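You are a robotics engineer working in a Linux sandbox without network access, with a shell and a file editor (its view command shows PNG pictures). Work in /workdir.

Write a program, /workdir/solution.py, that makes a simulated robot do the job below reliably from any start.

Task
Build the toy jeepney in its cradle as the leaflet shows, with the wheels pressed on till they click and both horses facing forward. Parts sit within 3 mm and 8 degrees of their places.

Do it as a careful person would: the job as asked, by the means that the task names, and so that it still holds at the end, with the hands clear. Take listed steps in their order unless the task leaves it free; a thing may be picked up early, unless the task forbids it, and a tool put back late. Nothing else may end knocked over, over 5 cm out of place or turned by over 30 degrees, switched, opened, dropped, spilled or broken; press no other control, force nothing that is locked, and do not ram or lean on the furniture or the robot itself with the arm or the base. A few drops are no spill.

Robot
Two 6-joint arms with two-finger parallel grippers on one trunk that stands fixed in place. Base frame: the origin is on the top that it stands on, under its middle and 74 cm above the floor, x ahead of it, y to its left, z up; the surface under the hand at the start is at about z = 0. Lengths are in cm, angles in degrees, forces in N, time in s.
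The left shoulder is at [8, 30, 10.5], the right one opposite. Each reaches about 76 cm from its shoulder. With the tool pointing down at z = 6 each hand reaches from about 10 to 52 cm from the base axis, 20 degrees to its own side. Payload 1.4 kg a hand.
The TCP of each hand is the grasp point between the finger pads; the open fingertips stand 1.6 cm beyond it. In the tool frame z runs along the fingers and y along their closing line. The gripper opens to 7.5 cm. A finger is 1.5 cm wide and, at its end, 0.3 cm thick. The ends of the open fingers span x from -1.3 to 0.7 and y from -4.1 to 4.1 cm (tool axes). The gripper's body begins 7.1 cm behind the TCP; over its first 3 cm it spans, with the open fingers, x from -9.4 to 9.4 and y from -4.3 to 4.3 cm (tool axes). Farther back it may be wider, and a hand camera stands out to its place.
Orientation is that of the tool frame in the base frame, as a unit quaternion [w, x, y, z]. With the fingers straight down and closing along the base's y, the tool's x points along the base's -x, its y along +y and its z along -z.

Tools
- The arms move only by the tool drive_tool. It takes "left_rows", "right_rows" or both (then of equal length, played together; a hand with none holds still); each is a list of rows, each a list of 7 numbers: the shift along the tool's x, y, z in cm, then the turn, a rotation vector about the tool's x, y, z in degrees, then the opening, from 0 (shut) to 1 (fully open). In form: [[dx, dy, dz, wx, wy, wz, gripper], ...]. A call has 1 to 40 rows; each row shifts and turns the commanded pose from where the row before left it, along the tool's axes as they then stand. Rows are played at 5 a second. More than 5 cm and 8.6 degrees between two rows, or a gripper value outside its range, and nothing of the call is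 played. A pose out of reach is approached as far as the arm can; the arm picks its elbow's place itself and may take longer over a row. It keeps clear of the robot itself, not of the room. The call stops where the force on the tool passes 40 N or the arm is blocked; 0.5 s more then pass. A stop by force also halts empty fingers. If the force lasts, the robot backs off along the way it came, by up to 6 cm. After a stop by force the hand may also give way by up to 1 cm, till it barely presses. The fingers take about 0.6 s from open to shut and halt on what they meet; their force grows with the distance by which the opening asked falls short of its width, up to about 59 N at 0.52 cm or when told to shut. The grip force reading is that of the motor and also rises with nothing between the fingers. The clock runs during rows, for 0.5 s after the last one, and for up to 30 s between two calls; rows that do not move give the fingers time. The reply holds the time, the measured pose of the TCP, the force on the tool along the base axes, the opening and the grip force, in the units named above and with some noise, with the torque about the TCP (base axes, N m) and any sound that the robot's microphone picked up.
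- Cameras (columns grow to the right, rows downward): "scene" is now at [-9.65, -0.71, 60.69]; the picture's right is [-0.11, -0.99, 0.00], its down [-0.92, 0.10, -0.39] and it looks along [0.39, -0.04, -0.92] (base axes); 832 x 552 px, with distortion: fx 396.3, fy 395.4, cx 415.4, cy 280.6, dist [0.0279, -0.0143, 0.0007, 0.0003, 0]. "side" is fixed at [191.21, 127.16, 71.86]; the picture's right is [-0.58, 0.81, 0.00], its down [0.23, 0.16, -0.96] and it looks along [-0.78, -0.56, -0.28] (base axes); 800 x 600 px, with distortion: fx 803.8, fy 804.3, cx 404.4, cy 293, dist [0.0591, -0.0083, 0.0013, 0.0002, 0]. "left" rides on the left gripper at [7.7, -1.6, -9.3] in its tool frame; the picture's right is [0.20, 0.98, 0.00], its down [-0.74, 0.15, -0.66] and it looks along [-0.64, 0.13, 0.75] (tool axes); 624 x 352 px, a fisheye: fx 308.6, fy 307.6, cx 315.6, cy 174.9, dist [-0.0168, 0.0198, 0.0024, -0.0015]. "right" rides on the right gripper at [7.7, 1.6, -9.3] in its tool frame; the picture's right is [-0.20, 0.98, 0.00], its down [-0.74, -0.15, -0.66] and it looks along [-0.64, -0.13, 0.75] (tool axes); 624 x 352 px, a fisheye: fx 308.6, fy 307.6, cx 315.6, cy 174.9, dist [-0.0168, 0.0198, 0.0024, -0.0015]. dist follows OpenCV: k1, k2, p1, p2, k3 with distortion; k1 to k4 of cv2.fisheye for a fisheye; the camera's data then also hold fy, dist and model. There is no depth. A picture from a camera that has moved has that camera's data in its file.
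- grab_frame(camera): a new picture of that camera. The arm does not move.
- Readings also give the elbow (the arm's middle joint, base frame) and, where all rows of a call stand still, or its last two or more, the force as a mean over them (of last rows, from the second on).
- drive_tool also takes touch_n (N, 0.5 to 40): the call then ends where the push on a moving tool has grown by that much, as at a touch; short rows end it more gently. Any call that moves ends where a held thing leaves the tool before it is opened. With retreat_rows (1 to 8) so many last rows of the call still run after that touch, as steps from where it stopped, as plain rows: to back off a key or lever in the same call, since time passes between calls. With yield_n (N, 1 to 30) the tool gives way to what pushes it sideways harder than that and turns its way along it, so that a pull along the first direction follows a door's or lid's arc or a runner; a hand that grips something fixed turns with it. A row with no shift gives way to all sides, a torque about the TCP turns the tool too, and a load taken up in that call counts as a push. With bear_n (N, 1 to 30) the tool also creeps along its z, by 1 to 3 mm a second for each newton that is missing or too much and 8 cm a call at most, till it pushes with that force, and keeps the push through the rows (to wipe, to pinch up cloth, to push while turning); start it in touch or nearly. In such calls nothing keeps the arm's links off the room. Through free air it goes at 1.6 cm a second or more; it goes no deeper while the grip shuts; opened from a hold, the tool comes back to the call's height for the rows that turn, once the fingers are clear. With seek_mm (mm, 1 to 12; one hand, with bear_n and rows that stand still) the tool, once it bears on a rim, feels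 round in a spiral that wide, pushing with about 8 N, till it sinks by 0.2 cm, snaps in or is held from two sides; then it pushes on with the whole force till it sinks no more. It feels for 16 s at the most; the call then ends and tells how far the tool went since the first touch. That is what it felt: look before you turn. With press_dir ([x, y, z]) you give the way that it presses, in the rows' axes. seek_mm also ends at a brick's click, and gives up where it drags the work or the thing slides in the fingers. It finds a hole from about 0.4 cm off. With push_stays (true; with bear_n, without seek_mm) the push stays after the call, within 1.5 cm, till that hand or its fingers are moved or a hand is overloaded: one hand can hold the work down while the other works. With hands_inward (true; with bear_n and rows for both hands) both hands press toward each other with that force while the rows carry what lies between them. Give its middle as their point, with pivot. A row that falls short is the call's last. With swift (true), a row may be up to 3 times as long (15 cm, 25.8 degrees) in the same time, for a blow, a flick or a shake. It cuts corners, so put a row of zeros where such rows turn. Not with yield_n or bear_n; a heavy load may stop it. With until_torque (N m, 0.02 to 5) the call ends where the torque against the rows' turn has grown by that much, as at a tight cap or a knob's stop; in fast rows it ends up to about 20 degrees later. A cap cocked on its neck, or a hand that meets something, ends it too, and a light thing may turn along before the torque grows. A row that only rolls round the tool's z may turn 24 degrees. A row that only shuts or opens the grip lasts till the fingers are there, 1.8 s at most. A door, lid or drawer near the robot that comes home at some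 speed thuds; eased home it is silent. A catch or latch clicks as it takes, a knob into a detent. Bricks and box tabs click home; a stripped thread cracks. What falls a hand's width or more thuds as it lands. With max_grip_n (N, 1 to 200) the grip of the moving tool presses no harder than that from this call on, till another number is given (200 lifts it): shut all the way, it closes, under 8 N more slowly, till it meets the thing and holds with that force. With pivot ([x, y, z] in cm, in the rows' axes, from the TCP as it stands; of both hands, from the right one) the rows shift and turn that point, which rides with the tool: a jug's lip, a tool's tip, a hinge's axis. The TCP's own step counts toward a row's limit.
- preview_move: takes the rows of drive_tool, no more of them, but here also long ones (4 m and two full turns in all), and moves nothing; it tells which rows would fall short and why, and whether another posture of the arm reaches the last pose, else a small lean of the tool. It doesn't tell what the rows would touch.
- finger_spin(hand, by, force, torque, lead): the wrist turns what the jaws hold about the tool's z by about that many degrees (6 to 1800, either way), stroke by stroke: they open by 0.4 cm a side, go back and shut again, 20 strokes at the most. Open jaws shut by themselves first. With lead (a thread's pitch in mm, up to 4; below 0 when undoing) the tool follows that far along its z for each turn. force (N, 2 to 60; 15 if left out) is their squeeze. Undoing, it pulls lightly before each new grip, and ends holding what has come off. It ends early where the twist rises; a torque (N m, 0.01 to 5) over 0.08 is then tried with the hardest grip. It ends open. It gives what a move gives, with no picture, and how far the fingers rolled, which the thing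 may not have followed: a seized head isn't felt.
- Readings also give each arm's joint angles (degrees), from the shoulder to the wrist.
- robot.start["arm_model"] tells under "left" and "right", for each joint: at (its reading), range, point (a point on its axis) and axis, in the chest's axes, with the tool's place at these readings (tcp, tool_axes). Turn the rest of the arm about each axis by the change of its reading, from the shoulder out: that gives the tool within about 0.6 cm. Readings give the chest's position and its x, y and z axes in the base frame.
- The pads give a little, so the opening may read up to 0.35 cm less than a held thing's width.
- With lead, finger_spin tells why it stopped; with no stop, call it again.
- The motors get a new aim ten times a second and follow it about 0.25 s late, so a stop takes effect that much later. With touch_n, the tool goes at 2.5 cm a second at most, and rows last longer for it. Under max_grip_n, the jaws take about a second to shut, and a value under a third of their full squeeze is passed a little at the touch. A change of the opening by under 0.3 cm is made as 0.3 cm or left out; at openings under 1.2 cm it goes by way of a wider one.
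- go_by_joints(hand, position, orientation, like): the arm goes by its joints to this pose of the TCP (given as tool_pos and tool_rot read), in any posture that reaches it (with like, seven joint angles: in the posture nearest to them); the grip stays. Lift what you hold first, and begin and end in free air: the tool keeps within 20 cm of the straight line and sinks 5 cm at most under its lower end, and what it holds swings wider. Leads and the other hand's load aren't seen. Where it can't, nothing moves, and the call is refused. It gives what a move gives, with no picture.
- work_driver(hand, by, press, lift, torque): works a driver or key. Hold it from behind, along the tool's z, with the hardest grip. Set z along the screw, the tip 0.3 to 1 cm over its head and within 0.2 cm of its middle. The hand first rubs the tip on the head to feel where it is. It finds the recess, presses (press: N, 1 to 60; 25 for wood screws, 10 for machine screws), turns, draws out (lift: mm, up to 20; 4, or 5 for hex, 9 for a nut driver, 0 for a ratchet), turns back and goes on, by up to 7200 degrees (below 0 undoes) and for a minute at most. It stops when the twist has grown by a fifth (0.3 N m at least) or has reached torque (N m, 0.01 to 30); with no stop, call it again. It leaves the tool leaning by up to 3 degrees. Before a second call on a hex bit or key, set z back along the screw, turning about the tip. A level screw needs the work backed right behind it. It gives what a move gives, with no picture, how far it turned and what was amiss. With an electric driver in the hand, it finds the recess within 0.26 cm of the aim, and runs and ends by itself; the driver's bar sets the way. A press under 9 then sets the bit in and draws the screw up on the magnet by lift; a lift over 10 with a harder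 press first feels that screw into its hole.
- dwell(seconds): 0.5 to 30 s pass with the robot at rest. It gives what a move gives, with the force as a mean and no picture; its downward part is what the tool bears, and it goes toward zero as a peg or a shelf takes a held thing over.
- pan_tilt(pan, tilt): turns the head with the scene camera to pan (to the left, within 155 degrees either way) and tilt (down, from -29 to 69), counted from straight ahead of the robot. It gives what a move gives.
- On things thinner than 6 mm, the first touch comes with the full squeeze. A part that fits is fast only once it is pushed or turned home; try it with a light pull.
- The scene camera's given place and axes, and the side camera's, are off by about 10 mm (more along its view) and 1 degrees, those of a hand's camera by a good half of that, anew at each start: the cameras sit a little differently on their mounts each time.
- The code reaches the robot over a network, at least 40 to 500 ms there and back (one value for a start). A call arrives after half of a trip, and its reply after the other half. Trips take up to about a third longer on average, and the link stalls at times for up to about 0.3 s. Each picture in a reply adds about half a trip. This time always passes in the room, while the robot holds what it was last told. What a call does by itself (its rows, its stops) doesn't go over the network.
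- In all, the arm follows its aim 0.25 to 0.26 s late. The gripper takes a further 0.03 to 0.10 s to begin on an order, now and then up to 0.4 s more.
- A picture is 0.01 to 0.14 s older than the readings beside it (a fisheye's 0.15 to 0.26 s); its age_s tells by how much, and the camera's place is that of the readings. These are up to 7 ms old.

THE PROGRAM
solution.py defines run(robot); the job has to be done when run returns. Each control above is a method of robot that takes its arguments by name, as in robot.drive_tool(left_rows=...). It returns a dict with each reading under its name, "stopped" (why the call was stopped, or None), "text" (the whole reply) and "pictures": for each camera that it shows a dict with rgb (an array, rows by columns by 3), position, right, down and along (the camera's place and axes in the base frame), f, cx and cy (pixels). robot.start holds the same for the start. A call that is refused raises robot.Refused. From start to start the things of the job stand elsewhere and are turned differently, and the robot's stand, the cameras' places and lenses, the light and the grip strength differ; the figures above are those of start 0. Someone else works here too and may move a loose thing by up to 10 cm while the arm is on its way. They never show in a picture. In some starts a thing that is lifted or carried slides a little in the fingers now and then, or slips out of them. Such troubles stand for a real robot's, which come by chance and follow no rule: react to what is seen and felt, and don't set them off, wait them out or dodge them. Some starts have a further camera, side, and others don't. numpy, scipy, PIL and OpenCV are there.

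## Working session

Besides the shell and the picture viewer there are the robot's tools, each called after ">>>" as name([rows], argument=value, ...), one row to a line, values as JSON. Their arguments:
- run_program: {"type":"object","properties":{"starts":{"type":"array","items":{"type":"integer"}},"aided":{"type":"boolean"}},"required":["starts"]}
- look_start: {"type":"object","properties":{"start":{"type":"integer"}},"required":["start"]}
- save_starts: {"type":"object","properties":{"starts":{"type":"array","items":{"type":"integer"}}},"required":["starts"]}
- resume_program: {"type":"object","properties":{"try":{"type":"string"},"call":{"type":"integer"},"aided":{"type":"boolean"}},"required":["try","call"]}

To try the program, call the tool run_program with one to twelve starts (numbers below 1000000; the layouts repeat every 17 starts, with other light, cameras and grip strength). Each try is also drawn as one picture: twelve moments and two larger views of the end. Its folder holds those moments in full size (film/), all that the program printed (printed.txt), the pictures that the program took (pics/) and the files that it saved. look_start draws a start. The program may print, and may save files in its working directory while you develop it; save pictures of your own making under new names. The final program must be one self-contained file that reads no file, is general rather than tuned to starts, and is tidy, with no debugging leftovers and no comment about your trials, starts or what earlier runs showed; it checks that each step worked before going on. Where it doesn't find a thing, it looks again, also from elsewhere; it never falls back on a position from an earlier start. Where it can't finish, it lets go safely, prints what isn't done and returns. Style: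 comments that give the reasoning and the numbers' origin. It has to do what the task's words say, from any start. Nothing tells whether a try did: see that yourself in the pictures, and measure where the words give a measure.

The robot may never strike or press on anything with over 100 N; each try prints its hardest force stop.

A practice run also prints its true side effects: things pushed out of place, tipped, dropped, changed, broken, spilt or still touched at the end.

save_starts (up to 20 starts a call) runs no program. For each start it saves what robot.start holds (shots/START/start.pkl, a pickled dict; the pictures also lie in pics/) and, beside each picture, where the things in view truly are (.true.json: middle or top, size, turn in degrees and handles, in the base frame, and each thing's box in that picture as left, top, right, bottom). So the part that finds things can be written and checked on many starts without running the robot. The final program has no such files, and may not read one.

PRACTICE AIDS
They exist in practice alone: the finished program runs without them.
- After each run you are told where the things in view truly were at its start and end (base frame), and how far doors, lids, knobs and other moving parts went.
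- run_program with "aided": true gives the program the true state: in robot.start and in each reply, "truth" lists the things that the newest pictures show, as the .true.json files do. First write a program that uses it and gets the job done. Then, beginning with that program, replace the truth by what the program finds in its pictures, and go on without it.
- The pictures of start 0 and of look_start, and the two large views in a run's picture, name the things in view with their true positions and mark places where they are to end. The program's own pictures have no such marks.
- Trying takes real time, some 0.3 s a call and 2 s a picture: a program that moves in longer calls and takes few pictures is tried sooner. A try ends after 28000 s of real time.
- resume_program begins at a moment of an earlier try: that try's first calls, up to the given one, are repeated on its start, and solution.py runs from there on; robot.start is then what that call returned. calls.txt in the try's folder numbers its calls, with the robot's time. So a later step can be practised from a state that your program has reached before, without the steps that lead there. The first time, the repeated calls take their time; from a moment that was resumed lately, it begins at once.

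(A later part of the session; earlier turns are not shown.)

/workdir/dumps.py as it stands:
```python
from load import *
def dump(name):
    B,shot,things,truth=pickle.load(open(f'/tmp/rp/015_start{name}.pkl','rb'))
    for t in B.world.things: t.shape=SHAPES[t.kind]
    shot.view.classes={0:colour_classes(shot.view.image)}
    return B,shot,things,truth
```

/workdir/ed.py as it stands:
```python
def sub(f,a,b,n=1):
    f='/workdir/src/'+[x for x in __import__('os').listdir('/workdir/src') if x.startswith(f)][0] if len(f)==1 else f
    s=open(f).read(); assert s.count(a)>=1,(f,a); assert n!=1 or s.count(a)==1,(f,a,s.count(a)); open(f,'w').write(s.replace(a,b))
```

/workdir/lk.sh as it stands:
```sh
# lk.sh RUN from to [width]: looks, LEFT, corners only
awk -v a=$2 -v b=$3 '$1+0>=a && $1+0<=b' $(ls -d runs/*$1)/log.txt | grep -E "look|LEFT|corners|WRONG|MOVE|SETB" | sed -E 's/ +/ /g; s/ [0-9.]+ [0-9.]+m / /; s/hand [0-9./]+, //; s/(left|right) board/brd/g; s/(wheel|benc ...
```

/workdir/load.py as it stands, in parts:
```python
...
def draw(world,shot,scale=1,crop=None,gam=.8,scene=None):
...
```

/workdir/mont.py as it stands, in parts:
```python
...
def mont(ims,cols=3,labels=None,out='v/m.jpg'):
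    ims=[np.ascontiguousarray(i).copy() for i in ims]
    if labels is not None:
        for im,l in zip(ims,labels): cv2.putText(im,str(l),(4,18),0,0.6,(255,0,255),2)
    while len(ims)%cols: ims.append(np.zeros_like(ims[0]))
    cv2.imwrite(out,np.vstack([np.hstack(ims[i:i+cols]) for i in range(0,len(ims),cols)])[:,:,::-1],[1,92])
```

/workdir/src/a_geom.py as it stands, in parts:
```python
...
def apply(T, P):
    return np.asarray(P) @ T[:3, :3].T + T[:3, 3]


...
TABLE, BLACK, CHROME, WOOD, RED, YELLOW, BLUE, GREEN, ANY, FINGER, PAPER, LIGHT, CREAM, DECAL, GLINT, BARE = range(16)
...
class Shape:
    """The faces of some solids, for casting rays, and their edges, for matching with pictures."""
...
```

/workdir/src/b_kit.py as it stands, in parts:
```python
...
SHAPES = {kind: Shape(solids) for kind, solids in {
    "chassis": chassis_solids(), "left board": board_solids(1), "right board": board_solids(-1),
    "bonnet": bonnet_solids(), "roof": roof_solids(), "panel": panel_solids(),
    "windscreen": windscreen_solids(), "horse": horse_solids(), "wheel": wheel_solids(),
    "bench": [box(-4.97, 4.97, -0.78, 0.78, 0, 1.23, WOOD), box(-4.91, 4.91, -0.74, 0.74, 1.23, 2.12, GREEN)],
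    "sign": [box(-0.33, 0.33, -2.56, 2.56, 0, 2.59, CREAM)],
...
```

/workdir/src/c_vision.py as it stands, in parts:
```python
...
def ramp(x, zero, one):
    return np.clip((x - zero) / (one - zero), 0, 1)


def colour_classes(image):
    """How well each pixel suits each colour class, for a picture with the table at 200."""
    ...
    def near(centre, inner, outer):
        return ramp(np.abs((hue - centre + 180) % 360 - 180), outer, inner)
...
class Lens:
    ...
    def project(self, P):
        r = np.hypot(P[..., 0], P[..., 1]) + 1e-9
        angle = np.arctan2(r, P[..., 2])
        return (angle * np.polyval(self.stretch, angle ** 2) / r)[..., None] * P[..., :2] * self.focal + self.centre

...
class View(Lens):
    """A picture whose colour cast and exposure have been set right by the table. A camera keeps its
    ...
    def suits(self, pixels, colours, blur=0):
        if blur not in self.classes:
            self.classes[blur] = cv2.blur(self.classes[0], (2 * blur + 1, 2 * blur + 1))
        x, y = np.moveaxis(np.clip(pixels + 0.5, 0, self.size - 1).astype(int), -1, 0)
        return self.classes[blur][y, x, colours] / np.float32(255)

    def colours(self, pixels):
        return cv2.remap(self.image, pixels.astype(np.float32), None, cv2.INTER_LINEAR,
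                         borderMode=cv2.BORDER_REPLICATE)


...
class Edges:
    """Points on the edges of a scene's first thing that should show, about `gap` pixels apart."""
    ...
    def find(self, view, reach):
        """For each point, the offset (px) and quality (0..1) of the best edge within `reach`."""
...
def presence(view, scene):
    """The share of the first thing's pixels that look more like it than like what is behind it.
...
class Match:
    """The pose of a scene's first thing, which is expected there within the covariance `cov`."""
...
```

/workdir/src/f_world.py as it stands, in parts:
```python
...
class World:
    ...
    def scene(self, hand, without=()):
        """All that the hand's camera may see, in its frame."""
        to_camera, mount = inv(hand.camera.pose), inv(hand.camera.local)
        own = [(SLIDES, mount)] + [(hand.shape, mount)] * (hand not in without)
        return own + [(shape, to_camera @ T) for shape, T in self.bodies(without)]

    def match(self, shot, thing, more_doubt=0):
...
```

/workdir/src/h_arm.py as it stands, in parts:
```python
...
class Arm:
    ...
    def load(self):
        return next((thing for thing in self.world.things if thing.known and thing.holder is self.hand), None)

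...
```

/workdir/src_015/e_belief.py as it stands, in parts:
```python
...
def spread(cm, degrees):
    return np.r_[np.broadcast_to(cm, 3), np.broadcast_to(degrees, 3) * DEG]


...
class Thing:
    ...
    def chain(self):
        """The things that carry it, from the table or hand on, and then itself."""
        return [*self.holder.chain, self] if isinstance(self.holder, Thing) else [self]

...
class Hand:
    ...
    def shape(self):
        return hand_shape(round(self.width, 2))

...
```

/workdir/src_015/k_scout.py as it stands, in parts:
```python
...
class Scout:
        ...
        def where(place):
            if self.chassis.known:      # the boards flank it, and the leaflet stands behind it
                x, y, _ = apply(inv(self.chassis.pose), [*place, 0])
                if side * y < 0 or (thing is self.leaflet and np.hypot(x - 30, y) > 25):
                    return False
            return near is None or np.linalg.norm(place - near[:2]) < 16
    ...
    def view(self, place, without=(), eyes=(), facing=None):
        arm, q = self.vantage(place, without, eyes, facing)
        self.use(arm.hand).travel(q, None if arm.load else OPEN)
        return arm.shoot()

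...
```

View /workdir/v/m.jpg

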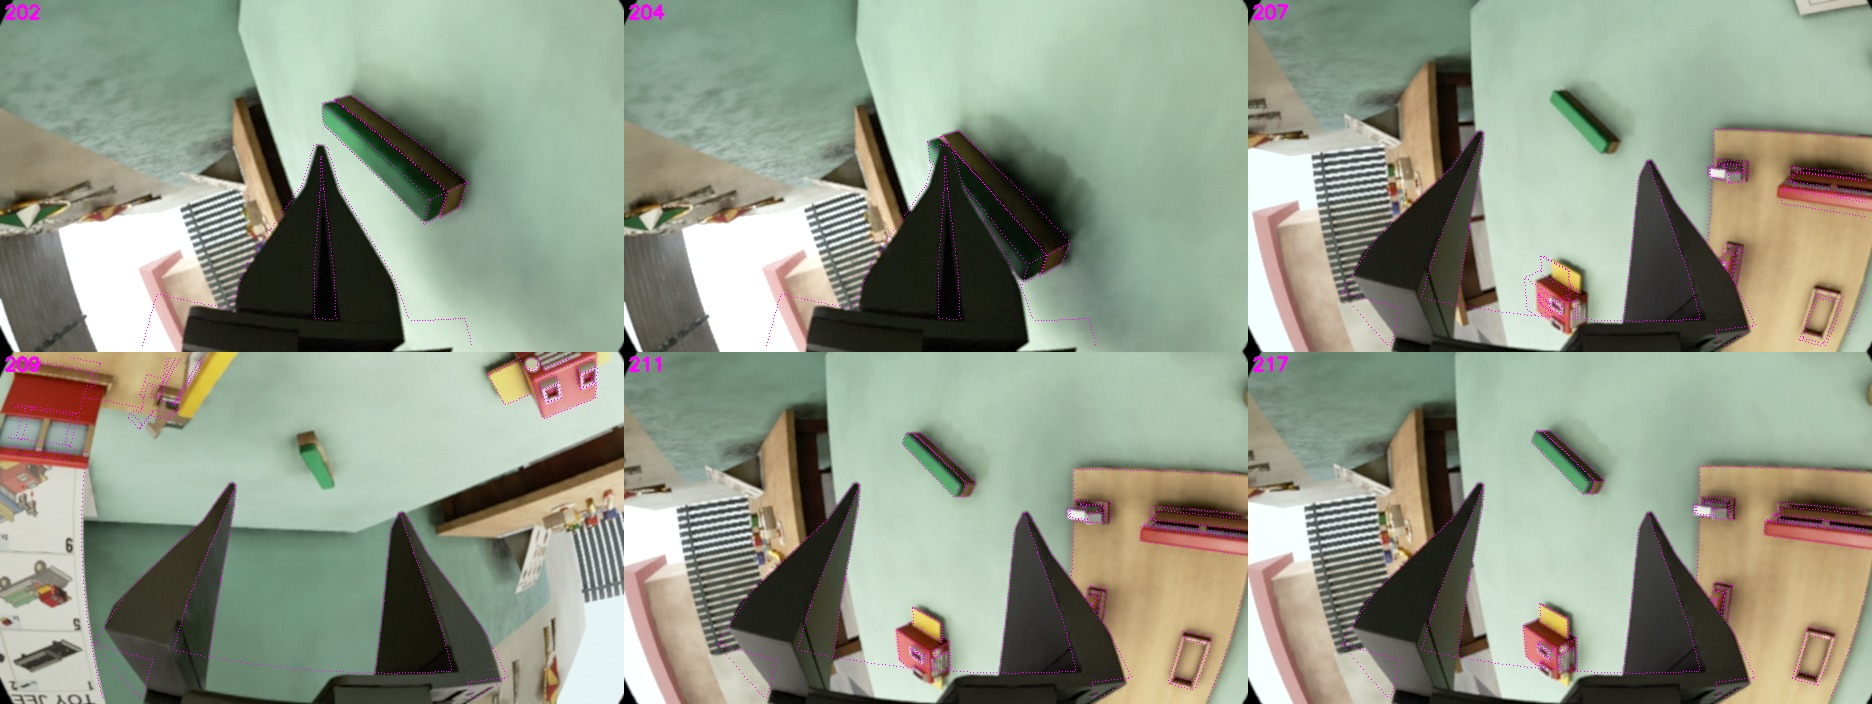

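```bash
cd /workdir; awk '$1+0>=199 && $1+0<=219' runs/015_start101/log.txt | grep -E "look|fit" | sed -E 's/ +/ /g; s/ [0-9.]+ [0-9.]+m / /' | cut -c1-170; sed -n 1,292p src/c_vision.py
```

```text
 200 look hand 0.71/0.2/669, bench 0.37/2.0/658 || true 14.2 38.8 1.1 yaw 48 err 0.24 -0.08 -0.08
 202 look bench! 0.34/0.8/732 || true 14.2 38.8 1.1 yaw 48 err 0.24 -0.08 -0.08
 204 look bench! 0.14/1.0/613 || true 14.2 38.8 1.1 yaw 48 err 0.24 -0.08 -0.08
 207 look hand 0.62/0.2/903, left board 0.46/2.2/343 
 207 fit bench 78 29 1 0.32/1.4
 209 look hand 0.83/0.4/901, left board! 0.21/3.6/138, bonnet 0.54/1.3/317 
 209 fit bench 80 30 3 0.61/5.0
 211 look bench 0.65/0.5/184, hand 0.70/0.2/891, bench 0.43/0.8/388, left board 0.70/4.3/437 || true 14.2 38.8 1.1 yaw 48 err 0.35 0.05 -0.05
 211 fit bench 80 30 3 0.41/3.1
 213 look hand 0.71/0.5/839, chassis 0.42/1.2/384, wheel 0.51/0.8/137, left board 0.59/1.7/494 
 213 fit bench 80 31 3 0.42/3.0
 215 look hand 0.73/0.4/891, chassis 0.52/0.7/279, left board 0.53/1.1/511 
 215 fit bench 80 30 2 0.88/10.8
 217 look bench 0.89/0.8/305, hand 0.70/0.2/880, bench 0.42/1.2/381, left board 0.75/0.5/444 || true 14.2 38.8 1.1 yaw 48 err 0.29 -0.02 -0.07
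 217 fit bench 80 30 3 0.42/3.3
 219 look hand 0.72/0.4/878, chassis 0.63/1.4/840, bench 0.51/0.8/490, wheel 0.68/1.0/186, left board 0.46/1.4/452, sign 0.92/1.3/60 
 219 fit bench 80 30 4 0.34/1.4


# ----------------------------------------------------------------------------------------------
# Pictures. A thing's pose is found by laying the edges of its shape on those in a hand camera's
# picture. A "scene" is a list of (shape, pose in the camera's frame), the thing sought first.
# ----------------------------------------------------------------------------------------------
QUARTER_TURN = np.array([[0.0, 1], [-1, 0]])
IMAGE_CIRCLE = 325      # px; the fisheye's picture is black outside this radius
TABLE_TINT = np.array([0.895, 1, 0.905])     # the pale green of the table, with no colour cast


def ramp(x, zero, one):
    return np.clip((x - zero) / (one - zero), 0, 1)


def colour_classes(image):
    """How well each pixel suits each colour class, for a picture with the table at 200."""
    image = cv2.GaussianBlur(image, (0, 0), 0.6) + 4
    hue, sat, val = cv2.split(cv2.cvtColor(image, cv2.COLOR_RGB2HSV))

    def near(centre, inner, outer):
        return ramp(np.abs((hue - centre + 180) % 360 - 180), outer, inner)
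    dark = ramp(val, 135, 85) * ramp(sat * val, 32, 18)
    classes = {TABLE: near(120, 45, 70) * ramp(sat, 0.5, 0.35) * ramp(val, 45, 90),
               BLACK: dark, FINGER: dark, LIGHT: 1 - dark, ANY: np.full_like(val, 0.5),
               CHROME: 0.25 + 0.45 * ramp(val, 60, 130) * ramp(sat, 0.5, 0.25),
               WOOD: near(34, 7, 16) * ramp(sat, 0.22, 0.38) * ramp(val, 25, 50) * ramp(sat, 0.95, 0.75),
               RED: near(2, 12, 22) * ramp(sat, 0.25, 0.45) * ramp(val, 25, 50),
               YELLOW: near(44, 9, 16) * ramp(sat, 0.3, 0.55) * ramp(val, 35, 70),
               DECAL: near(22, 28, 36) * ramp(sat, 0.45, 0.7) * ramp(val, 25, 50),
               BLUE: near(222, 20, 35) * ramp(sat, 0.15, 0.35) * ramp(val, 15, 35),
               GREEN: near(140, 20, 35) * ramp(sat, 0.3, 0.48) * ramp(val, 15, 35),
               PAPER: near(30, 45, 70) * ramp(sat, 0.36, 0.26) * ramp(val, 85, 120)}
    # The sign is yellow, but its face pales under the lamps and turns olive in the shade.
    # Blurred edges of wood give thin stripes of such colours too.
    faded = np.maximum(near(49, 7, 14) * ramp(sat, 0.1, 0.16) * ramp(val, 150, 200),
                       near(56, 9, 17) * ramp(sat, 0.28, 0.42) * ramp(val, 35, 70))
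    classes[CREAM] = np.maximum(classes[YELLOW], cv2.morphologyEx(faded, cv2.MORPH_OPEN, np.ones((3, 3))))
    # Chrome on the table mirrors the table. It shows only by differing from the table round it.
    weight = classes[TABLE][..., None] ** 4 + np.float32(1e-3)
    around = cv2.blur(image * weight, (65, 65)) / cv2.blur(weight, (65, 65))[..., None]
    odd = 0.85 * ramp(np.linalg.norm(image - around, axis=2) / np.linalg.norm(around, axis=2), 0.08, 0.2)
    classes[GLINT], classes[BARE] = 0.15 + odd, classes[TABLE] * (1 - odd)
    return (255 * np.stack([classes[c] for c in sorted(classes)], -1)).astype(np.uint8)


class Lens:
    def __init__(self, picture):
        self.size = np.array(picture["rgb"].shape[1::-1])
        self.focal, self.centre = np.array([picture["f"], picture["fy"]]), np.array([picture["cx"], picture["cy"]])
        self.stretch = np.r_[np.asarray(picture["dist"])[::-1], 1]

    def project(self, P):
        r = np.hypot(P[..., 0], P[..., 1]) + 1e-9
        angle = np.arctan2(r, P[..., 2])
        return (angle * np.polyval(self.stretch, angle ** 2) / r)[..., None] * P[..., :2] * self.focal + self.centre

    def rays(self, pixels):
        u = (pixels - self.centre) / self.focal
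        angle = r = np.linalg.norm(u, axis=-1) + 1e-9
        for _ in range(3):
            angle = r / np.polyval(self.stretch, angle ** 2)
        return np.concatenate([u * (np.sin(angle) / r)[..., None], np.cos(angle)[..., None]], -1)

    def shows(self, pixels, margin=5):
        return ((pixels > margin) & (pixels < self.size - 1 - margin)).all(-1) & \
               (np.linalg.norm(pixels - self.centre, axis=-1) < IMAGE_CIRCLE + 5 - margin)

    def flow(self, T, P):
        """How the pixels of a body's points P move with a small step of its pose T."""
        seen = apply(T, P)
        shifts = np.stack([self.project(seen + 1e-3 * axis) - self.project(seen) for axis in T[:3, :3].T], -1) * 1e3
        return np.concatenate([shifts, np.cross(P[:, None], shifts)], -1)


class View(Lens):
    """A picture whose colour cast and exposure have been set right by the table. A camera keeps its
    cast, so `tints` gathers the table's colour in all its pictures."""

    def __init__(self, picture, tints):
        super().__init__(picture)
        spots = cv2.GaussianBlur(picture["rgb"], (0, 0), 2)[::4, ::4].reshape(-1, 3) + 1.0
        pixels = np.stack(np.meshgrid(*(np.arange(0, n, 4) for n in self.size)), -1).reshape(-1, 2)
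        rays = self.rays(pixels) @ np.array([picture["right"], picture["down"], picture["along"]])
        x, y, _ = (picture["position"] + rays * picture["position"][2] / np.maximum(-rays[:, 2:], 1e-3)).T
        # Right in front of the robot, what is pale and lit is table or paper; the table is greener.
        pale = spots[(abs(x - 25) < 20) & (abs(y) < 45) & (spots.min(1) > 0.7 * spots.max(1)) & (abs(spots[:, 1] - 170) < 80)]
        if len(pale) > 1000:
            lit = (pale / pale[:, 1:2])[pale[:, 1] >= np.percentile(pale[:, 1], 40)]
            tints.append(np.median(lit[lit.sum(1) <= np.median(lit.sum(1))], axis=0))
        balance = TABLE_TINT / np.median(tints or [TABLE_TINT], axis=0)
        red, green, blue = (spots * balance).T
        table = green[(green > 1.03 * np.maximum(red, blue)) & (green < 1.3 * red) & (green > 70)]
        gain = np.clip(200 / np.percentile(table, 80), 0.75, 1.35) if len(table) > 100 else 1
        self.image = (picture["rgb"] * gain * balance).astype(np.float32)
        self.classes = {0: colour_classes(self.image)}

    def suits(self, pixels, colours, blur=0):
        if blur not in self.classes:
            self.classes[blur] = cv2.blur(self.classes[0], (2 * blur + 1, 2 * blur + 1))
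        x, y = np.moveaxis(np.clip(pixels + 0.5, 0, self.size - 1).astype(int), -1, 0)
        return self.classes[blur][y, x, colours] / np.float32(255)

    def colours(self, pixels):
        return cv2.remap(self.image, pixels.astype(np.float32), None, cv2.INTER_LINEAR,
                         borderMode=cv2.BORDER_REPLICATE)


def cast(scene, rays):
    """For each ray: distance, index in the scene, colour class and normal of what it meets."""
    n = len(rays)
    depth, who, colour, normal = np.full(n, 1e3), np.full(n, -1), np.full(n, TABLE), np.zeros((n, 3))
    for index, (shape, T) in enumerate(scene):
        centre = apply(T, shape.centre)
        along = rays @ centre
        i = np.flatnonzero((centre @ centre - along ** 2 < shape.radius ** 2) & (along > -shape.radius))
        if len(i):
            d, face = shape.cast(inv(T)[:3, 3], rays[i] @ T[:3, :3])
            nearer = d < depth[i]
            i, face = i[nearer], face[nearer]
            depth[i], who[i], colour[i] = d[nearer], index, shape.colour[face]
            normal[i] = shape.normal[face] @ T[:3, :3].T
    return depth, who, colour, normal


class Edges:
    """Points on the edges of a scene's first thing that should show, about `gap` pixels apart."""

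    def __init__(self, lens, scene, gap, most=400):
        shape, T = scene[0]
        facing = shape.normal @ inv(T)[:3, 3] > shape.offset
        one, other = facing[shape.face1], facing[shape.face2]
        shown = np.where(shape.smooth, one != other, one | other)
        A, B = apply(T, shape.a[shown]), apply(T, shape.b[shown])
        ends = np.r_[0, np.cumsum(np.linalg.norm(unit(A) - unit(B), axis=1) * lens.focal[0])]
        gap = max(gap, ends[-1] / (3 * most))
        marks = np.arange(gap / 2, ends[-1], gap)
        k = np.searchsorted(ends, marks) - 1
        P = A[k] + (B - A)[k] * ((marks - ends[k]) / np.diff(ends)[k])[:, None]
        pixels = lens.project(P)
        normal = unit(lens.project(P + 0.01 * unit(B - A)[k]) - pixels) @ QUARTER_TURN
        keep = lens.shows(pixels) & (P[:, 2] > 1)
        P, pixels, normal = P[keep], pixels[keep], normal[keep]

        # Rays just either side tell whether an edge is hidden, and which colours meet at it.
        def beside(offset):
            hits = cast(scene, lens.rays(np.vstack([pixels - offset * normal, pixels + offset * normal])))
            return (h.reshape(2, len(pixels), *h.shape[1:]) for h in hits)
        depth, who, colour, face = beside(0.7)
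        distance = np.linalg.norm(P, axis=1)
        slack = 0.2 + distance / 200
        own = (who == 0) & (np.abs(depth - distance) < slack)
        step = (colour[0] != colour[1]) | ((face[0] * face[1]).sum(1) < 0.8) | (np.ptp(depth, axis=0) > 2 * slack)
        keep = own.any(0) & (depth.min(0) > distance - slack) & step
        self.points, pixels, normal, colour = apply(inv(T), P[keep]), pixels[keep], normal[keep], colour[:, keep]

        # Creases may not show at all, thin stripes blur and chrome takes any colour: they count less.
        _, _, farther, _ = beside(2.5)
        self.plain = colour[0] != colour[1]
        broad = (farther == colour).all(0) & ~np.isin(colour, (CHROME, ANY)).any(0)
        self.trust = np.where(self.plain, np.where(broad, 1, 0.35), 0.12)
        self.length = self.trust.sum() * gap
        colour[(colour == TABLE) & (colour[::-1] == FINGER)] = LIGHT    # the room may be behind a finger
        if (shape.colour == CHROME).all():
            glints = (colour == CHROME) & (colour[::-1] == TABLE)
            colour[glints], colour[glints[::-1]] = GLINT, BARE
        self.pixels, self.normal, self.colour = pixels, normal, colour
        self.flow = lens.flow(T, self.points)
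        self.across = np.einsum("na,nak->nk", self.normal, self.flow)

    def doubt(self, cov):
        """How far (px) the edges may be off for this covariance of the pose."""
        return np.sqrt(np.einsum("nak,kl,nal->", self.flow, cov, self.flow) / len(self.flow))

    def find(self, view, reach):
        """For each point, the offset (px) and quality (0..1) of the best edge within `reach`."""
        offsets = np.arange(-reach - 1.5, reach + 1.6, 0.5)
        line = self.pixels[:, None] + offsets[:, None] * self.normal[:, None]
        profile = sum(view.colours(line + side * (self.normal @ QUARTER_TURN)[:, None]) for side in (-1.5, 0, 1.5)) / 3
        change = profile[:, 4:] - profile[:, :-4] + profile[:, 3:-1] - profile[:, 1:-3]
        strength = np.linalg.norm(change, axis=2) / 1.5
        before, here, after = strength[:, :-2], strength[:, 1:-1], strength[:, 2:]
        offsets, line = offsets[3:-3], line[:, 3:-3]
        peak = offsets + 0.25 * (before - after) / np.minimum(before - 2 * here + after, -1e-6)
        quality = ((here >= before) & (here > after)) / (1 + ((10 + 0.06 * profile[:, 3:-3].mean(2)) / (here + 1e-6)) ** 2)

        # The right colours have to lie on the right sides, and black is darker than all else.
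        (aa, ab), (ba, bb) = [[view.suits(line + side * self.normal[:, None], colour[:, None])
                               for side in (-2, 2)] for colour in self.colour]
        quality *= (0.1 + np.sqrt(aa * bb)) * np.where(aa - ab + bb - ba < -0.1, 0.1, 1)
        dark = np.isin(self.colour, (BLACK, FINGER)).astype(int)
        quality *= np.where((dark[0] - dark[1])[:, None] * change[:, 1:-1].sum(2) < 0, 0.1, 1)
        best = np.arange(len(line)), (quality * np.exp(-(offsets / reach) ** 2)).argmax(1)
        return np.clip(peak[best], -reach, reach), quality[best]


def presence(view, scene):
    """The share of the first thing's pixels that look more like it than like what is behind it.
    This needs no sharp edges. It is a half if too little shows to tell, or only chrome."""
    shape, T = scene[0]
    P = apply(T, shape.centre + (shape.hi.max(0) - shape.centre) * np.random.default_rng(0).uniform(-0.9, 0.9, (400, 3)))
    P = P[view.shows(view.project(P)) & (P[:, 2] > 1)]
    (_, who, own, _), behind = cast(scene, unit(P)), cast(scene[1:], unit(P))[2]
    use = (who == 0) & (own != behind) & ~np.isin(own, (CHROME, ANY))
    if use.sum() < 60:
        return 0.5
    pixels = view.project(P[use])
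    return np.mean(view.suits(pixels, own[use]) > np.maximum(view.suits(pixels, behind[use]) - 0.1, 0.3))


def lettering(view, T):
    """How well the face of a sign at T shows its word upright, and how well upside down.
    The word is 4.4 by 0.65 cm and is compared at 20 px a cm."""
    ink = cv2.putText(np.zeros((60, 400), np.uint8), "PALENGKE", (8, 52), cv2.FONT_HERSHEY_SIMPLEX, 2, 255, 8)
    x, y, w, h = cv2.boundingRect(ink)
    word = np.pad(cv2.resize(ink[y:y + h, x:x + w], (88, 13), interpolation=cv2.INTER_AREA), 3)
    word, face = cv2.GaussianBlur(word.astype(np.float32), (0, 0), 1.2), np.sign(inv(T)[0, 3])
    grid = np.stack(np.meshgrid(face * np.arange(-52, 53), np.arange(40, 11, -1)), -1) / 20
    dark = -view.colours(view.project(apply(T, np.insert(grid, 0, 0.33 * face, axis=2))))[..., 1]
    return [cv2.matchTemplate(np.rot90(dark, k).copy(), word, cv2.TM_CCOEFF_NORMED).max() for k in (0, 2)]


def rough_step(view, scene, cov, rng):
    """Searches within `cov` for the step that best brings the colours to their sides of the edges.
    Gives the step, its merit (0..1) and the width (px) of the edges that were used."""
    edges = Edges(view, scene, 3, most=130)
    use = edges.plain
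    if use.sum() < 6:
        return np.zeros(6), 0, 0
    pixels, normal, flow, (inner, outer) = edges.pixels[use], edges.normal[use], edges.flow[use], edges.colour[:, use]
    blur = int(np.clip(min(edges.doubt(cov) / 3, pixels.std(0).mean() / 5), 1, 5))
    mean, spread, stiffness = np.zeros(6), 2 * cov, np.linalg.inv(cov)
    for count in (400, 150, 150, 150, 150):
        steps = np.vstack([mean, mean + rng.standard_normal((count, 6)) @ np.linalg.cholesky(spread).T])
        moved = pixels + (steps @ flow.reshape(-1, 6).T).reshape(len(steps), -1, 2)
        merit = (view.suits(moved - (blur + 0.5) * normal, inner, blur) *
                 view.suits(moved + (blur + 0.5) * normal, outer, blur)) @ edges.trust[use] / edges.trust[use].sum()
        best = steps[np.argsort(0.001 * ((steps @ stiffness) * steps).sum(1) - merit)[:20]]
        mean, spread = best.mean(0), 0.8 * np.cov(best.T) + 0.2 * spread
    return best[0], merit.max(), blur


class Match:
    """The pose of a scene's first thing, which is expected there within the covariance `cov`."""
    LEAST = 10          # edge points needed to say anything
    EDGE_ERROR = 0.6    # px; neighbouring points share their errors, so at most 40 count in full

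    def __init__(self, view, scene, cov):
        (shape, start), others = scene[0], scene[1:]
        self.pose, self.score, self.length = start, 0, 0
        edges = Edges(view, scene, 3)
        if len(edges.pixels) < self.LEAST:
            return
        doubt, rng, scale = edges.doubt(cov), np.random.default_rng(0), 1
        if edges.length < 15 + 4 * doubt:       # a scrap of a thing fits in too many places
            return
        while doubt * scale > 2.5:
            step, _, blur = rough_step(view, [(shape, self.pose)] + others, cov * scale ** 2, rng)
            self.pose, scale = self.pose @ twist(step), min(scale / 3, 1.5 * blur / doubt)

        # Rounded edges and errors of the shapes come to about 0.5 mm, which is a pixel at 14 cm.
        stiffness = np.linalg.inv(cov)
        coarse = np.clip(14 / np.median(np.linalg.norm(apply(start, edges.points), axis=1)), 1, 2)
        for reach in coarse * np.array((5, 3.5, 2.5) if doubt > 1.2 else (3.5, 2.5)):
            if self.pose is not start:
                edges = Edges(view, [(shape, self.pose)] + others, 3)
            if len(edges.pixels) < self.LEAST:
                return
            offset, quality = edges.find(view, reach)
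            weight = quality * np.sqrt(edges.trust)
            weight *= min(1, 40 / (weight.sum() + 1e-9)) / (coarse * self.EDGE_ERROR) ** 2
            so_far, step = untwist(inv(start) @ self.pose), np.zeros(6)
            for _ in range(5):
                robust = weight / (1 + (3 * (offset - edges.across @ step) / reach) ** 2) ** 2
                self.info = (edges.across.T * robust) @ edges.across
                step = np.linalg.solve(self.info + stiffness, edges.across.T @ (robust * offset) - stiffness @ so_far)
            self.pose = self.pose @ twist(step)
        fits = quality * np.exp(-((offset - edges.across @ step) / coarse) ** 2 / 2)
        self.step = untwist(inv(start) @ self.pose)
        self.surprise = np.sqrt(self.step @ stiffness @ self.step)      # in standard deviations
        self.score = np.average(fits, weights=edges.trust)
        self.length = edges.length

    @property
    def evidence(self):
        """Edges that are laid anywhere on a busy picture score up to about 0.25."""
        return (self.score - 0.25) * np.sqrt(self.length)

    @property
    def amount(self):
        """How much of the picture it explains. A wrong pose may score well by hiding most of its edges."""
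        return (self.score - 0.25) * self.length
```

```bash
cd /workdir; export OMP_NUM_THREADS=1 OPENBLAS_NUM_THREADS=1; (SRC=src_015 timeout 500 python replay.py 015_start101 200 202 204 207 211 217 305 335; SRC=src_015 timeout 200 python replay.py 015_start95 182 ) & (SRC=src_015 timeout 300 python replay.py 015_start87 187 212 221; SRC=src_015 timeout 200 python replay.py 015_start88 174 185;  SRC=src_015 timeout 200 python replay.py 015_start85 181 ); wait; ls /tmp/rp | tr '\n' ' '; cat zm.py; sed -n 1,140p src/b_kit.py | grep -n -i -A6 "bench"
```

```text
015_start101_200.pkl 015_start101_202.pkl 015_start101_204.pkl 015_start101_207.pkl 015_start101_211.pkl 015_start101_217.pkl 015_start101_305.pkl 015_start101_335.pkl 015_start101_472.pkl 015_start101_480.pkl 015_start101_482.pkl 015_start101_484.pkl 015_start85_181.pkl 015_start85_267.pkl 015_start87_187.pkl 015_start87_212.pkl 015_start87_221.pkl 015_start88_174.pkl 015_start88_185.pkl 015_start88_340.pkl 015_start88_347.pkl 015_start88_349.pkl 015_start88_351.pkl 015_start88_353.pkl 015_start88_355.pkl 015_start88_360.pkl 015_start94_518.pkl 015_start94_524.pkl 015_start94_527.pkl 015_start94_529.pkl 015_start94_531.pkl 015_start94_533.pkl 015_start94_535.pkl 015_start95_182.pkl log.txt o0159.pkl o0161.pkl o0163.pkl o0168.pkl o0170.pkl o0172.pkl o0174.pkl o0177.pkl o0179.pkl o0181.pkl o0182.pkl o0183.pkl o0185.pkl o0187.pkl o0190.pkl o0192.pkl o0194.pkl o0196.pkl o0198.pkl o0200.pkl o0202.pkl o0204.pkl o0206.pkl o0207.pkl o0208.pkl o0209.pkl o0210.pkl o0211.pkl o0212.pkl o0213.pkl o0215.pkl o0217.pkl o0219.pkl o0221.pkl o0223.pkl o0225.pkl o0227.pkl o0229.pkl o0231.pkl o0234.pkl o0237.pkl o0238.pkl o0239.pkl o0241.pkl o0243.pkl o0245.pkl o0246.pkl o0247.pkl o0248.pkl o0249.pkl o0251.pkl o0253.pkl o0255.pkl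 o0257.pkl o0258.pkl o0259.pkl o0260.pkl o0261.pkl o0262.pkl o0263.pkl o0265.pkl o0267.pkl o0269.pkl o0271.pkl o0273.pkl o0276.pkl o0279.pkl o0281.pkl o0283.pkl o0285.pkl o0287.pkl o0289.pkl o0291.pkl o0293.pkl o0295.pkl o0297.pkl o0299.pkl o0301.pkl o0303.pkl o0305.pkl o0308.pkl o0310.pkl o0312.pkl o0314.pkl o0316.pkl o0318.pkl o0320.pkl o0322.pkl o0327.pkl o0329.pkl o0330.pkl o0331.pkl o0332.pkl o0333.pkl o0335.pkl o0338.pkl o0340.pkl o0347.pkl o0349.pkl o0351.pkl o0353.pkl o0355.pkl o0357.pkl o0360.pkl o0415.pkl o0418.pkl o0422.pkl o0424.pkl o0426.pkl o0436.pkl o0444.pkl o0446.pkl o0448.pkl o0451.pkl o0452.pkl o0454.pkl o0458.pkl o0462.pkl o0464.pkl o0466.pkl o0470.pkl o0472.pkl o0474.pkl o0476.pkl o0478.pkl o0480.pkl o0482.pkl o0484.pkl o0487.pkl o0492.pkl o0499.pkl o0505.pkl o0514.pkl o0518.pkl o0524.pkl o0527.pkl o0529.pkl o0531.pkl o0533.pkl o0535.pkl # zoomed overlays around a kind: zm.py run kind n1 n2 ... [x=6] [r=32]
from load import *
a=sys.argv[3:]; o=dict(x.split('=') for x in a if '=' in x); kind=sys.argv[2]; ims=[]; labels=[]; sc=int(o.get('x',5)); r=int(o.get('r',32)); run=sys.argv[1]
for n in [x for x in a if '=' not in x]:
    if ':' in n: run,n=n.split(':'); run='015_start'+run
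    im,lens,scene=pickle.load(open(glob.glob(f'/workdir/runs/*{run}')[-1]+f'/o{int(n):04d}.pkl','rb')); lens.image=im; sc_=[(Shape(s),T) for s,T in scene]
    c=[(np.linalg.norm(lens.project(apply(T,s.centre))-(312,130)),lens.project(apply(T,s.centre))) for s,T in sc_ if len(s.solids)==len(SHAPES[kind].solids) and abs(s.radius-SHAPES[kind].radius)<1e-6]
    x,y=(min(c,key=lambda t:t[0])[1] if c else np.array([312,110])).astype(int); crop=(max(x-r,0),max(y-r,0),2*r,2*r)
    ims+=[draw(None,Shot(None,None,None,lens),sc,crop,.9,s) for s in ([],sc_)]; labels+=[n,n]
mont(ims,int(o.get('cols',6)),labels)
101:    "bench": [box(-4.97, 4.97, -0.78, 0.78, 0, 1.23, WOOD), box(-4.91, 4.91, -0.74, 0.74, 1.23, 2.12, GREEN)],
102-    "sign": [box(-0.33, 0.33, -2.56, 2.56, 0, 2.59, CREAM)],
103-    "leaflet": [prism([(-9.65, 0), (9.65, 0), (5.6, 26.5), (5.3, 26.5)], 1, -21, 21, PAPER)],
104-}.items()}
105-
106-
107-# The ways (rotation vectors, degrees) in which a part can lie, besides standing upright.
--
109:           "horse": [(90, 0, 0), (-90, 0, 0), (0, -105, 0), (0, 69, 0), (0, 140, 0)], "bench": [(90, 0, 0), (180, 0, 0)]}
110-
111-
112-def resting(kind, degrees):
113-    """The pose of a part that lies on the table over the origin, turned by this rotation vector."""
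114-    shape, R = SHAPES[kind], rot(np.array(degrees) * DEG)
115-    middle = R @ shape.centre
```

```bash
cd /workdir; export OMP_NUM_THREADS=1 OPENBLAS_NUM_THREADS=1; cat > t82.py <<'EOF'
from dumps import *
N='TABLE BLACK FINGER LIGHT ANY CHROME WOOD RED YELLOW DECAL BLUE GREEN PAPER CREAM GLINT BARE'.split(); nm={eval(n):n for n in N}
ims=[]
for name in sys.argv[1:]:
    B,shot,things,truth=dump(name); W=B.world
    th=things[0] if things else None
    if th is None or not th.known: continue
    for link in th.chain[::-1][:1 if th.holder is None else 2]:
        m=W.match(shot,link); 
        if not m.length: print(name,link.kind,'nothing'); continue
        sc=[(link.shape,m.pose)]+m.scene[1:]; e=Edges(shot.view,sc,3); o,q=e.find(shot.view,2.5)
        print(name,link.kind,f'score {m.score:.2f} sur {m.surprise:.1f} len {m.length:.0f} presence {presence(shot.view,m.scene):.2f}')
        pairs=np.sort(e.colour,0).T
        for p in np.unique(pairs,axis=0):
            i=(pairs==p).all(1)
            if e.trust[i].sum()<4: continue
            s=''
            for c in set(p):
                side=np.where(e.colour[0,i]==c,-1,1); px=e.pixels[i]+(o[i]+2*side)[:,None]*e.normal[i]
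                rgb=np.median(shot.view.colours(px[None])[0],0); s+=f' {nm[c]} {rgb.round().astype(int)} suit {shot.view.suits(px,np.full(i.sum(),c)).mean():.2f}'
            print(f'    w {e.trust[i].sum():.0f} q {q[i].mean():.2f} |off| {np.abs(o[i]).mean():.1f}',s)
    c=shot.view.project(apply(m.pose,link.shape.centre)).astype(int); ims.append(draw(None,shot,2,(np.clip(c[0]-120,0,384),np.clip(c[1]-100,0,152),240,200),.75,sc))
mont(ims,4,sys.argv[1:])
EOF
python t82.py 101_202 101_204 101_211 101_305 101_335 87_187 87_212 87_221 88_174 88_185 95_182 85_181
```

```text
101_202 bench score 0.34 sur 0.8 len 732 presence 0.68
    w 70 q 0.22 |off| 0.3  TABLE [50 64 50] suit 0.47 WOOD [20 18  6] suit 0.12
    w 63 q 0.98 |off| 0.2  TABLE [176 212 181] suit 1.00 GREEN [ 56 113  69] suit 0.85
    w 101 q 0.10 |off| 0.4  WOOD [38 32 13] suit 0.12 GREEN [ 8 15  3] suit 0.04
    w 7 q 0.49 |off| 1.5  GREEN [39 88 51] suit 0.86
101_204 bench score 0.14 sur 1.0 len 613 presence 0.06
    w 73 q 0.14 |off| 0.7  TABLE [26 34 24] suit 0.37 WOOD [12 10  4] suit 0.07
    w 19 q 0.67 |off| 0.5  TABLE [179 213 186] suit 1.00 GREEN [39 61 38] suit 0.52
    w 104 q 0.08 |off| 0.7  WOOD [22 20  8] suit 0.12 GREEN [5 9 3] suit 0.00
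    w 6 q 0.13 |off| 1.6  GREEN [13 22 13] suit 0.33
101_211 bench score 0.43 sur 0.8 len 388 presence 0.79
    w 35 q 0.29 |off| 0.3  TABLE [64 79 61] suit 0.83 WOOD [29 28 10] suit 0.17
    w 34 q 1.05 |off| 0.2  TABLE [151 185 155] suit 1.00 GREEN [ 62 138  80] suit 0.99
    w 56 q 0.17 |off| 0.7  WOOD [34 31 11] suit 0.15 GREEN [ 8 34 10] suit 0.82
101_305 bench score 0.25 sur 0.7 len 580 presence 0.43
    w 65 q 0.16 |off| 0.5  TABLE [68 84 66] suit 0.65 WOOD [24 22  7] suit 0.06
    w 38 q 0.82 |off| 0.3  TABLE [180 211 187] suit 1.00 GREEN [ 82 165 102] suit 0.70
    w 84 q 0.10 |off| 0.6  WOOD [42 35 14] suit 0.07 GREEN [ 9 16  4] suit 0.06
    w 5 q 0.58 |off| 1.3  GREEN [49 73 50] suit 0.63
101_335 bench score 0.13 sur 2.3 len 240 presence 0.46
    w 28 q 0.22 |off| 0.3  TABLE [64 78 64] suit 0.74 WOOD [16 13  5] suit 0.16
    w 7 q 0.13 |off| 0.3  TABLE [169 199 175] suit 1.00 GREEN [12 18 11] suit 0.02
    w 40 q 0.15 |off| 1.2  WOOD [40 31 18] suit 0.25 GREEN [36 38 25] suit 0.09
87_187 bench score 0.15 sur 2.4 len 503 presence 0.10
    w 57 q 0.19 |off| 0.4  TABLE [15 21 17] suit 0.18 WOOD [11  7  3] suit 0.12
    w 15 q 0.50 |off| 0.3  TABLE [146 174 155] suit 1.00 GREEN [ 2 12  3] suit 0.34
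    w 89 q 0.11 |off| 0.6  WOOD [26 16  7] suit 0.29 GREEN [3 3 1] suit 0.03
87_212 bench score 0.07 sur 2.4 len 173 presence 0.18
    w 20 q 0.13 |off| 0.5  TABLE [81 86 78] suit 0.69 WOOD [2 4 1] suit 0.04
    w 10 q 0.23 |off| 1.0  TABLE [191 213 200] suit 1.00 GREEN [ 4 12  3] suit 0.03
    w 26 q 0.08 |off| 1.2  WOOD [14 10  6] suit 0.29 GREEN [2 3 2] suit 0.00
87_221 bench score 0.13 sur 2.9 len 253 presence 0.20
    w 28 q 0.07 |off| 0.9  TABLE [18 22 17] suit 0.24 WOOD [4 4 2] suit 0.00
    w 16 q 0.32 |off| 0.5  TABLE [192 221 203] suit 1.00 GREEN [13 34 16] suit 0.15
    w 35 q 0.11 |off| 0.6  WOOD [18 11  6] suit 0.21 GREEN [4 4 2] suit 0.00
88_174 bench score 0.07 sur 0.8 len 362 presence 0.27
    w 50 q 0.08 |off| 0.5  TABLE [16 21 14] suit 0.15 WOOD [8 7 3] suit 0.15
    w 64 q 0.08 |off| 0.6  WOOD [24 15  5] suit 0.36 GREEN [3 3 1] suit 0.01
88_185 bench score 0.15 sur 1.6 len 486 presence 0.36
    w 73 q 0.23 |off| 0.7  TABLE [17 26 16] suit 0.27 WOOD [20 15  5] suit 0.19
    w 4 q 0.78 |off| 0.2  TABLE [147 173 154] suit 1.00 GREEN [ 7 22 10] suit 0.49
    w 80 q 0.09 |off| 0.7  WOOD [33 23  7] suit 0.41 GREEN [3 3 1] suit 0.03
95_182 bench score 0.00 sur 0.0 len 322 presence 0.00
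    w 19 q 0.00 |off| 1.0  TABLE [155 179 163] suit 1.00 WOOD [155 179 163] suit 0.00
    w 76 q 0.00 |off| 1.0  TABLE [174 196 180] suit 1.00 GREEN [175 196 181] suit 0.00
    w 10 q 0.00 |off| 0.9  WOOD [158 181 165] suit 0.00 GREEN [157 181 164] suit 0.00
85_181 windscreen nothing
85_181 left board score 0.25 sur 2.2 len 659 presence 0.37
    w 120 q 0.29 |off| 1.0  TABLE [129 119  82] suit 0.46 WOOD [154 113  68] suit 0.48
    w 76 q 0.46 |off| 0.9  WOOD [112  75  40] suit 0.57
```

View /workdir/v/m.jpg

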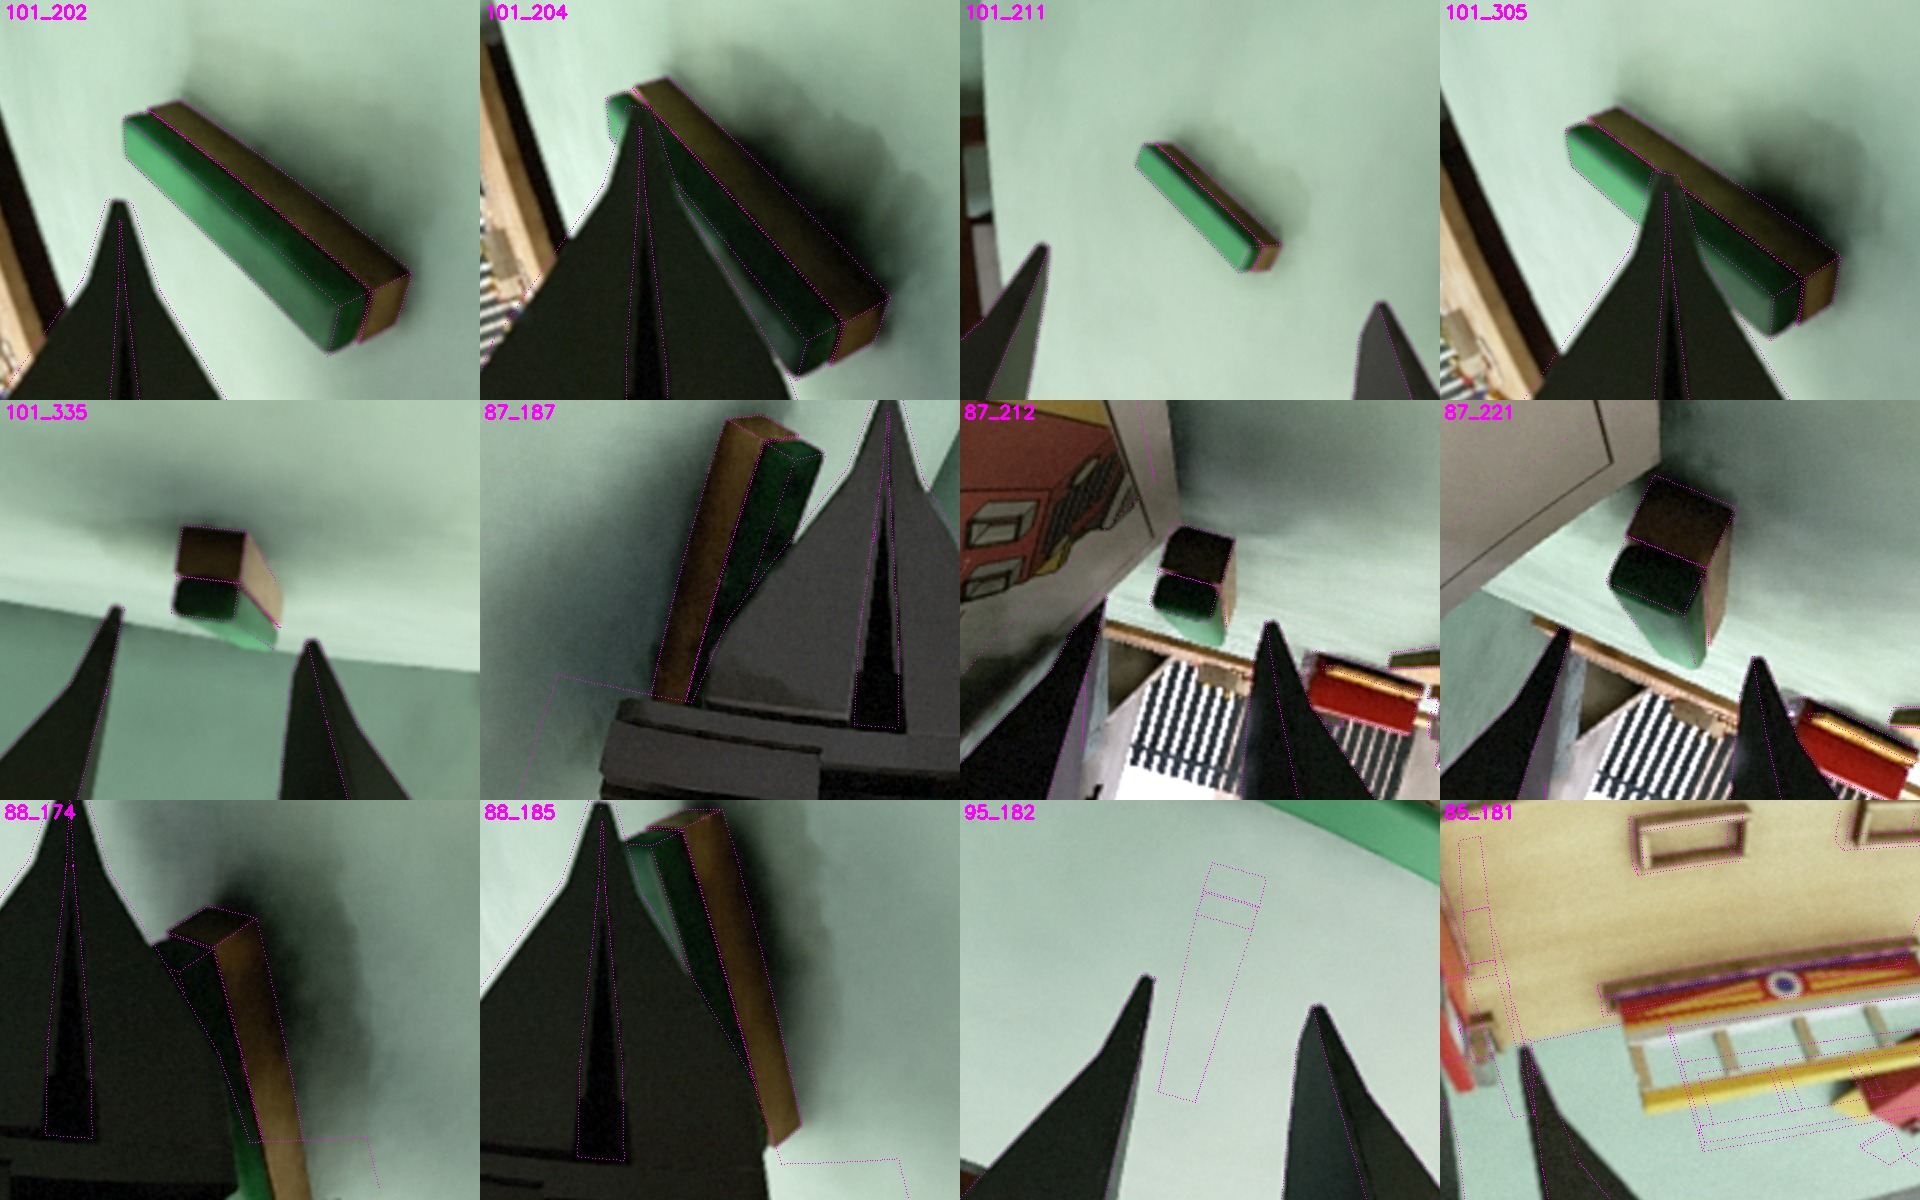

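```bash
cd /workdir; export OMP_NUM_THREADS=1 OPENBLAS_NUM_THREADS=1; cat > /tmp/e3.py <<'EOF'
from ed import sub
sub('c', '''               WOOD: near(34, 7, 16) * ramp(sat, 0.22, 0.38) * ramp(val, 25, 50) * ramp(sat, 0.95, 0.75),
''', '''               WOOD: np.maximum(near(34, 7, 16) * ramp(sat, 0.22, 0.38) * ramp(val, 25, 50) * ramp(sat, 0.95, 0.75),
                                near(40, 16, 26) * ramp(sat, 0.35, 0.5) * ramp(val, 12, 24) * ramp(val, 70, 50)),   # in the shade
''')
sub('c', '''GREEN: near(140, 20, 35) * ramp(sat, 0.3, 0.48) * ramp(val, 15, 35),''', '''GREEN: near(135, 25, 40) * ramp(sat, 0.3, 0.48) * ramp(val, 10, 24),''')
sub('c', '''    This needs no sharp edges. It is a half if too little shows to tell, or only chrome."""''',
'''    This needs no sharp edges. It is a half if too little shows to tell: chrome takes any colour,
    and in the hand's shadow all colours may be as dark as black."""''')
sub('c', '''    use = (who == 0) & (own != behind) & ~np.isin(own, (CHROME, ANY))
    if use.sum() < 60:
        return 0.5
    pixels = view.project(P[use])
    return np.mean(view.suits(pixels, own[use]) > np.maximum(view.suits(pixels, behind[use]) - 0.1, 0.3))
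''', '''    if len(P) < 60:
        return 0.5
    pixels = view.project(P)
    telling = (view.colours(pixels[None])[0].max(1) > 35) | (own == BLACK) | np.isin(behind, (BLACK, FINGER))
    use = (who == 0) & (own != behind) & ~np.isin(own, (CHROME, ANY)) & telling
    return np.mean((view.suits(pixels, own) > np.maximum(view.suits(pixels, behind) - 0.1, 0.3))[use]) if use.sum() >= 60 else 0.5
''')
EOF
python /tmp/e3.py; python t82.py 101_202 101_204 101_211 101_305 101_335 87_187 87_212 87_221 88_174 88_185 95_182 85_181 | grep -v "^  "
cat > t83.py <<'EOF'
# scores of all things at their believed poses in a sample of recorded looks: SRC=.. python t83.py out
from load import *
import random
random.seed(1); fs=random.sample(sorted(glob.glob('runs/015_*/o*.pkl')),260); out=[]
if os.path.exists('/tmp/kinds015.pkl'): K=pickle.load(open('/tmp/kinds015.pkl','rb'))
else: K={(len(s.solids),round(s.radius,4)):k for k,s in SHAPES.items()}; pickle.dump(K,open('/tmp/kinds015.pkl','wb'))
for fn in fs:
    im,lens,scene=pickle.load(open(fn,'rb')); v=View.__new__(View); v.__dict__.update(lens.__dict__); v.image=im.astype(np.float32); v.classes={0:colour_classes(v.image)}
    sc=[]
    for s,T in scene:
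        sh=Shape(s); k=K.get((len(s),round(sh.radius,4))); sc.append((k,SHAPES[k] if k else sh,T))
    for i,(k,sh,T) in enumerate(sc):
        if not k or np.linalg.norm(T[:3,3])>35 or k=='leaflet': continue
        S=[(sh,T)]+[(a,b) for j,(_,a,b) in enumerate(sc) if j!=i]
        m=Match(v,S,np.diag(spread(0.06,0.5)**2))
        if m.length>100: out.append((fn,i,k,m.score,m.length,presence(v,S),m.step))
pickle.dump(out,open(sys.argv[1],'wb'))
EOF
grep -n "TABLE, \|= range" src/b_kit.py src_015/b_kit.py src/a_geom.py src_015/a_geom.py | cut -c1-220
```

```text
101_202 bench score 0.51 sur 0.8 len 732 presence 1.00
101_204 bench score 0.26 sur 0.7 len 609 presence 0.50
101_211 bench score 0.78 sur 0.7 len 389 presence 0.99
101_305 bench score 0.48 sur 0.8 len 573 presence 0.93
101_335 bench score 0.21 sur 2.4 len 242 presence 0.57
87_187 bench score 0.22 sur 2.4 len 504 presence 0.50
87_212 bench score 0.09 sur 2.6 len 170 presence 0.45
87_221 bench score 0.21 sur 2.9 len 250 presence 0.32
88_174 bench score 0.07 sur 0.8 len 359 presence 0.50
88_185 bench score 0.18 sur 1.5 len 484 presence 0.92
95_182 bench score 0.00 sur 0.0 len 322 presence 0.00
85_181 windscreen nothing
85_181 left board score 0.28 sur 2.7 len 717 presence 0.37
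src/a_geom.py:79:TABLE, BLACK, CHROME, WOOD, RED, YELLOW, BLUE, GREEN, ANY, FINGER, PAPER, LIGHT, CREAM, DECAL, GLINT, BARE = range(16)
src_015/a_geom.py:79:TABLE, BLACK, CHROME, WOOD, RED, YELLOW, BLUE, GREEN, ANY, FINGER, PAPER, LIGHT, CREAM = range(13)
```

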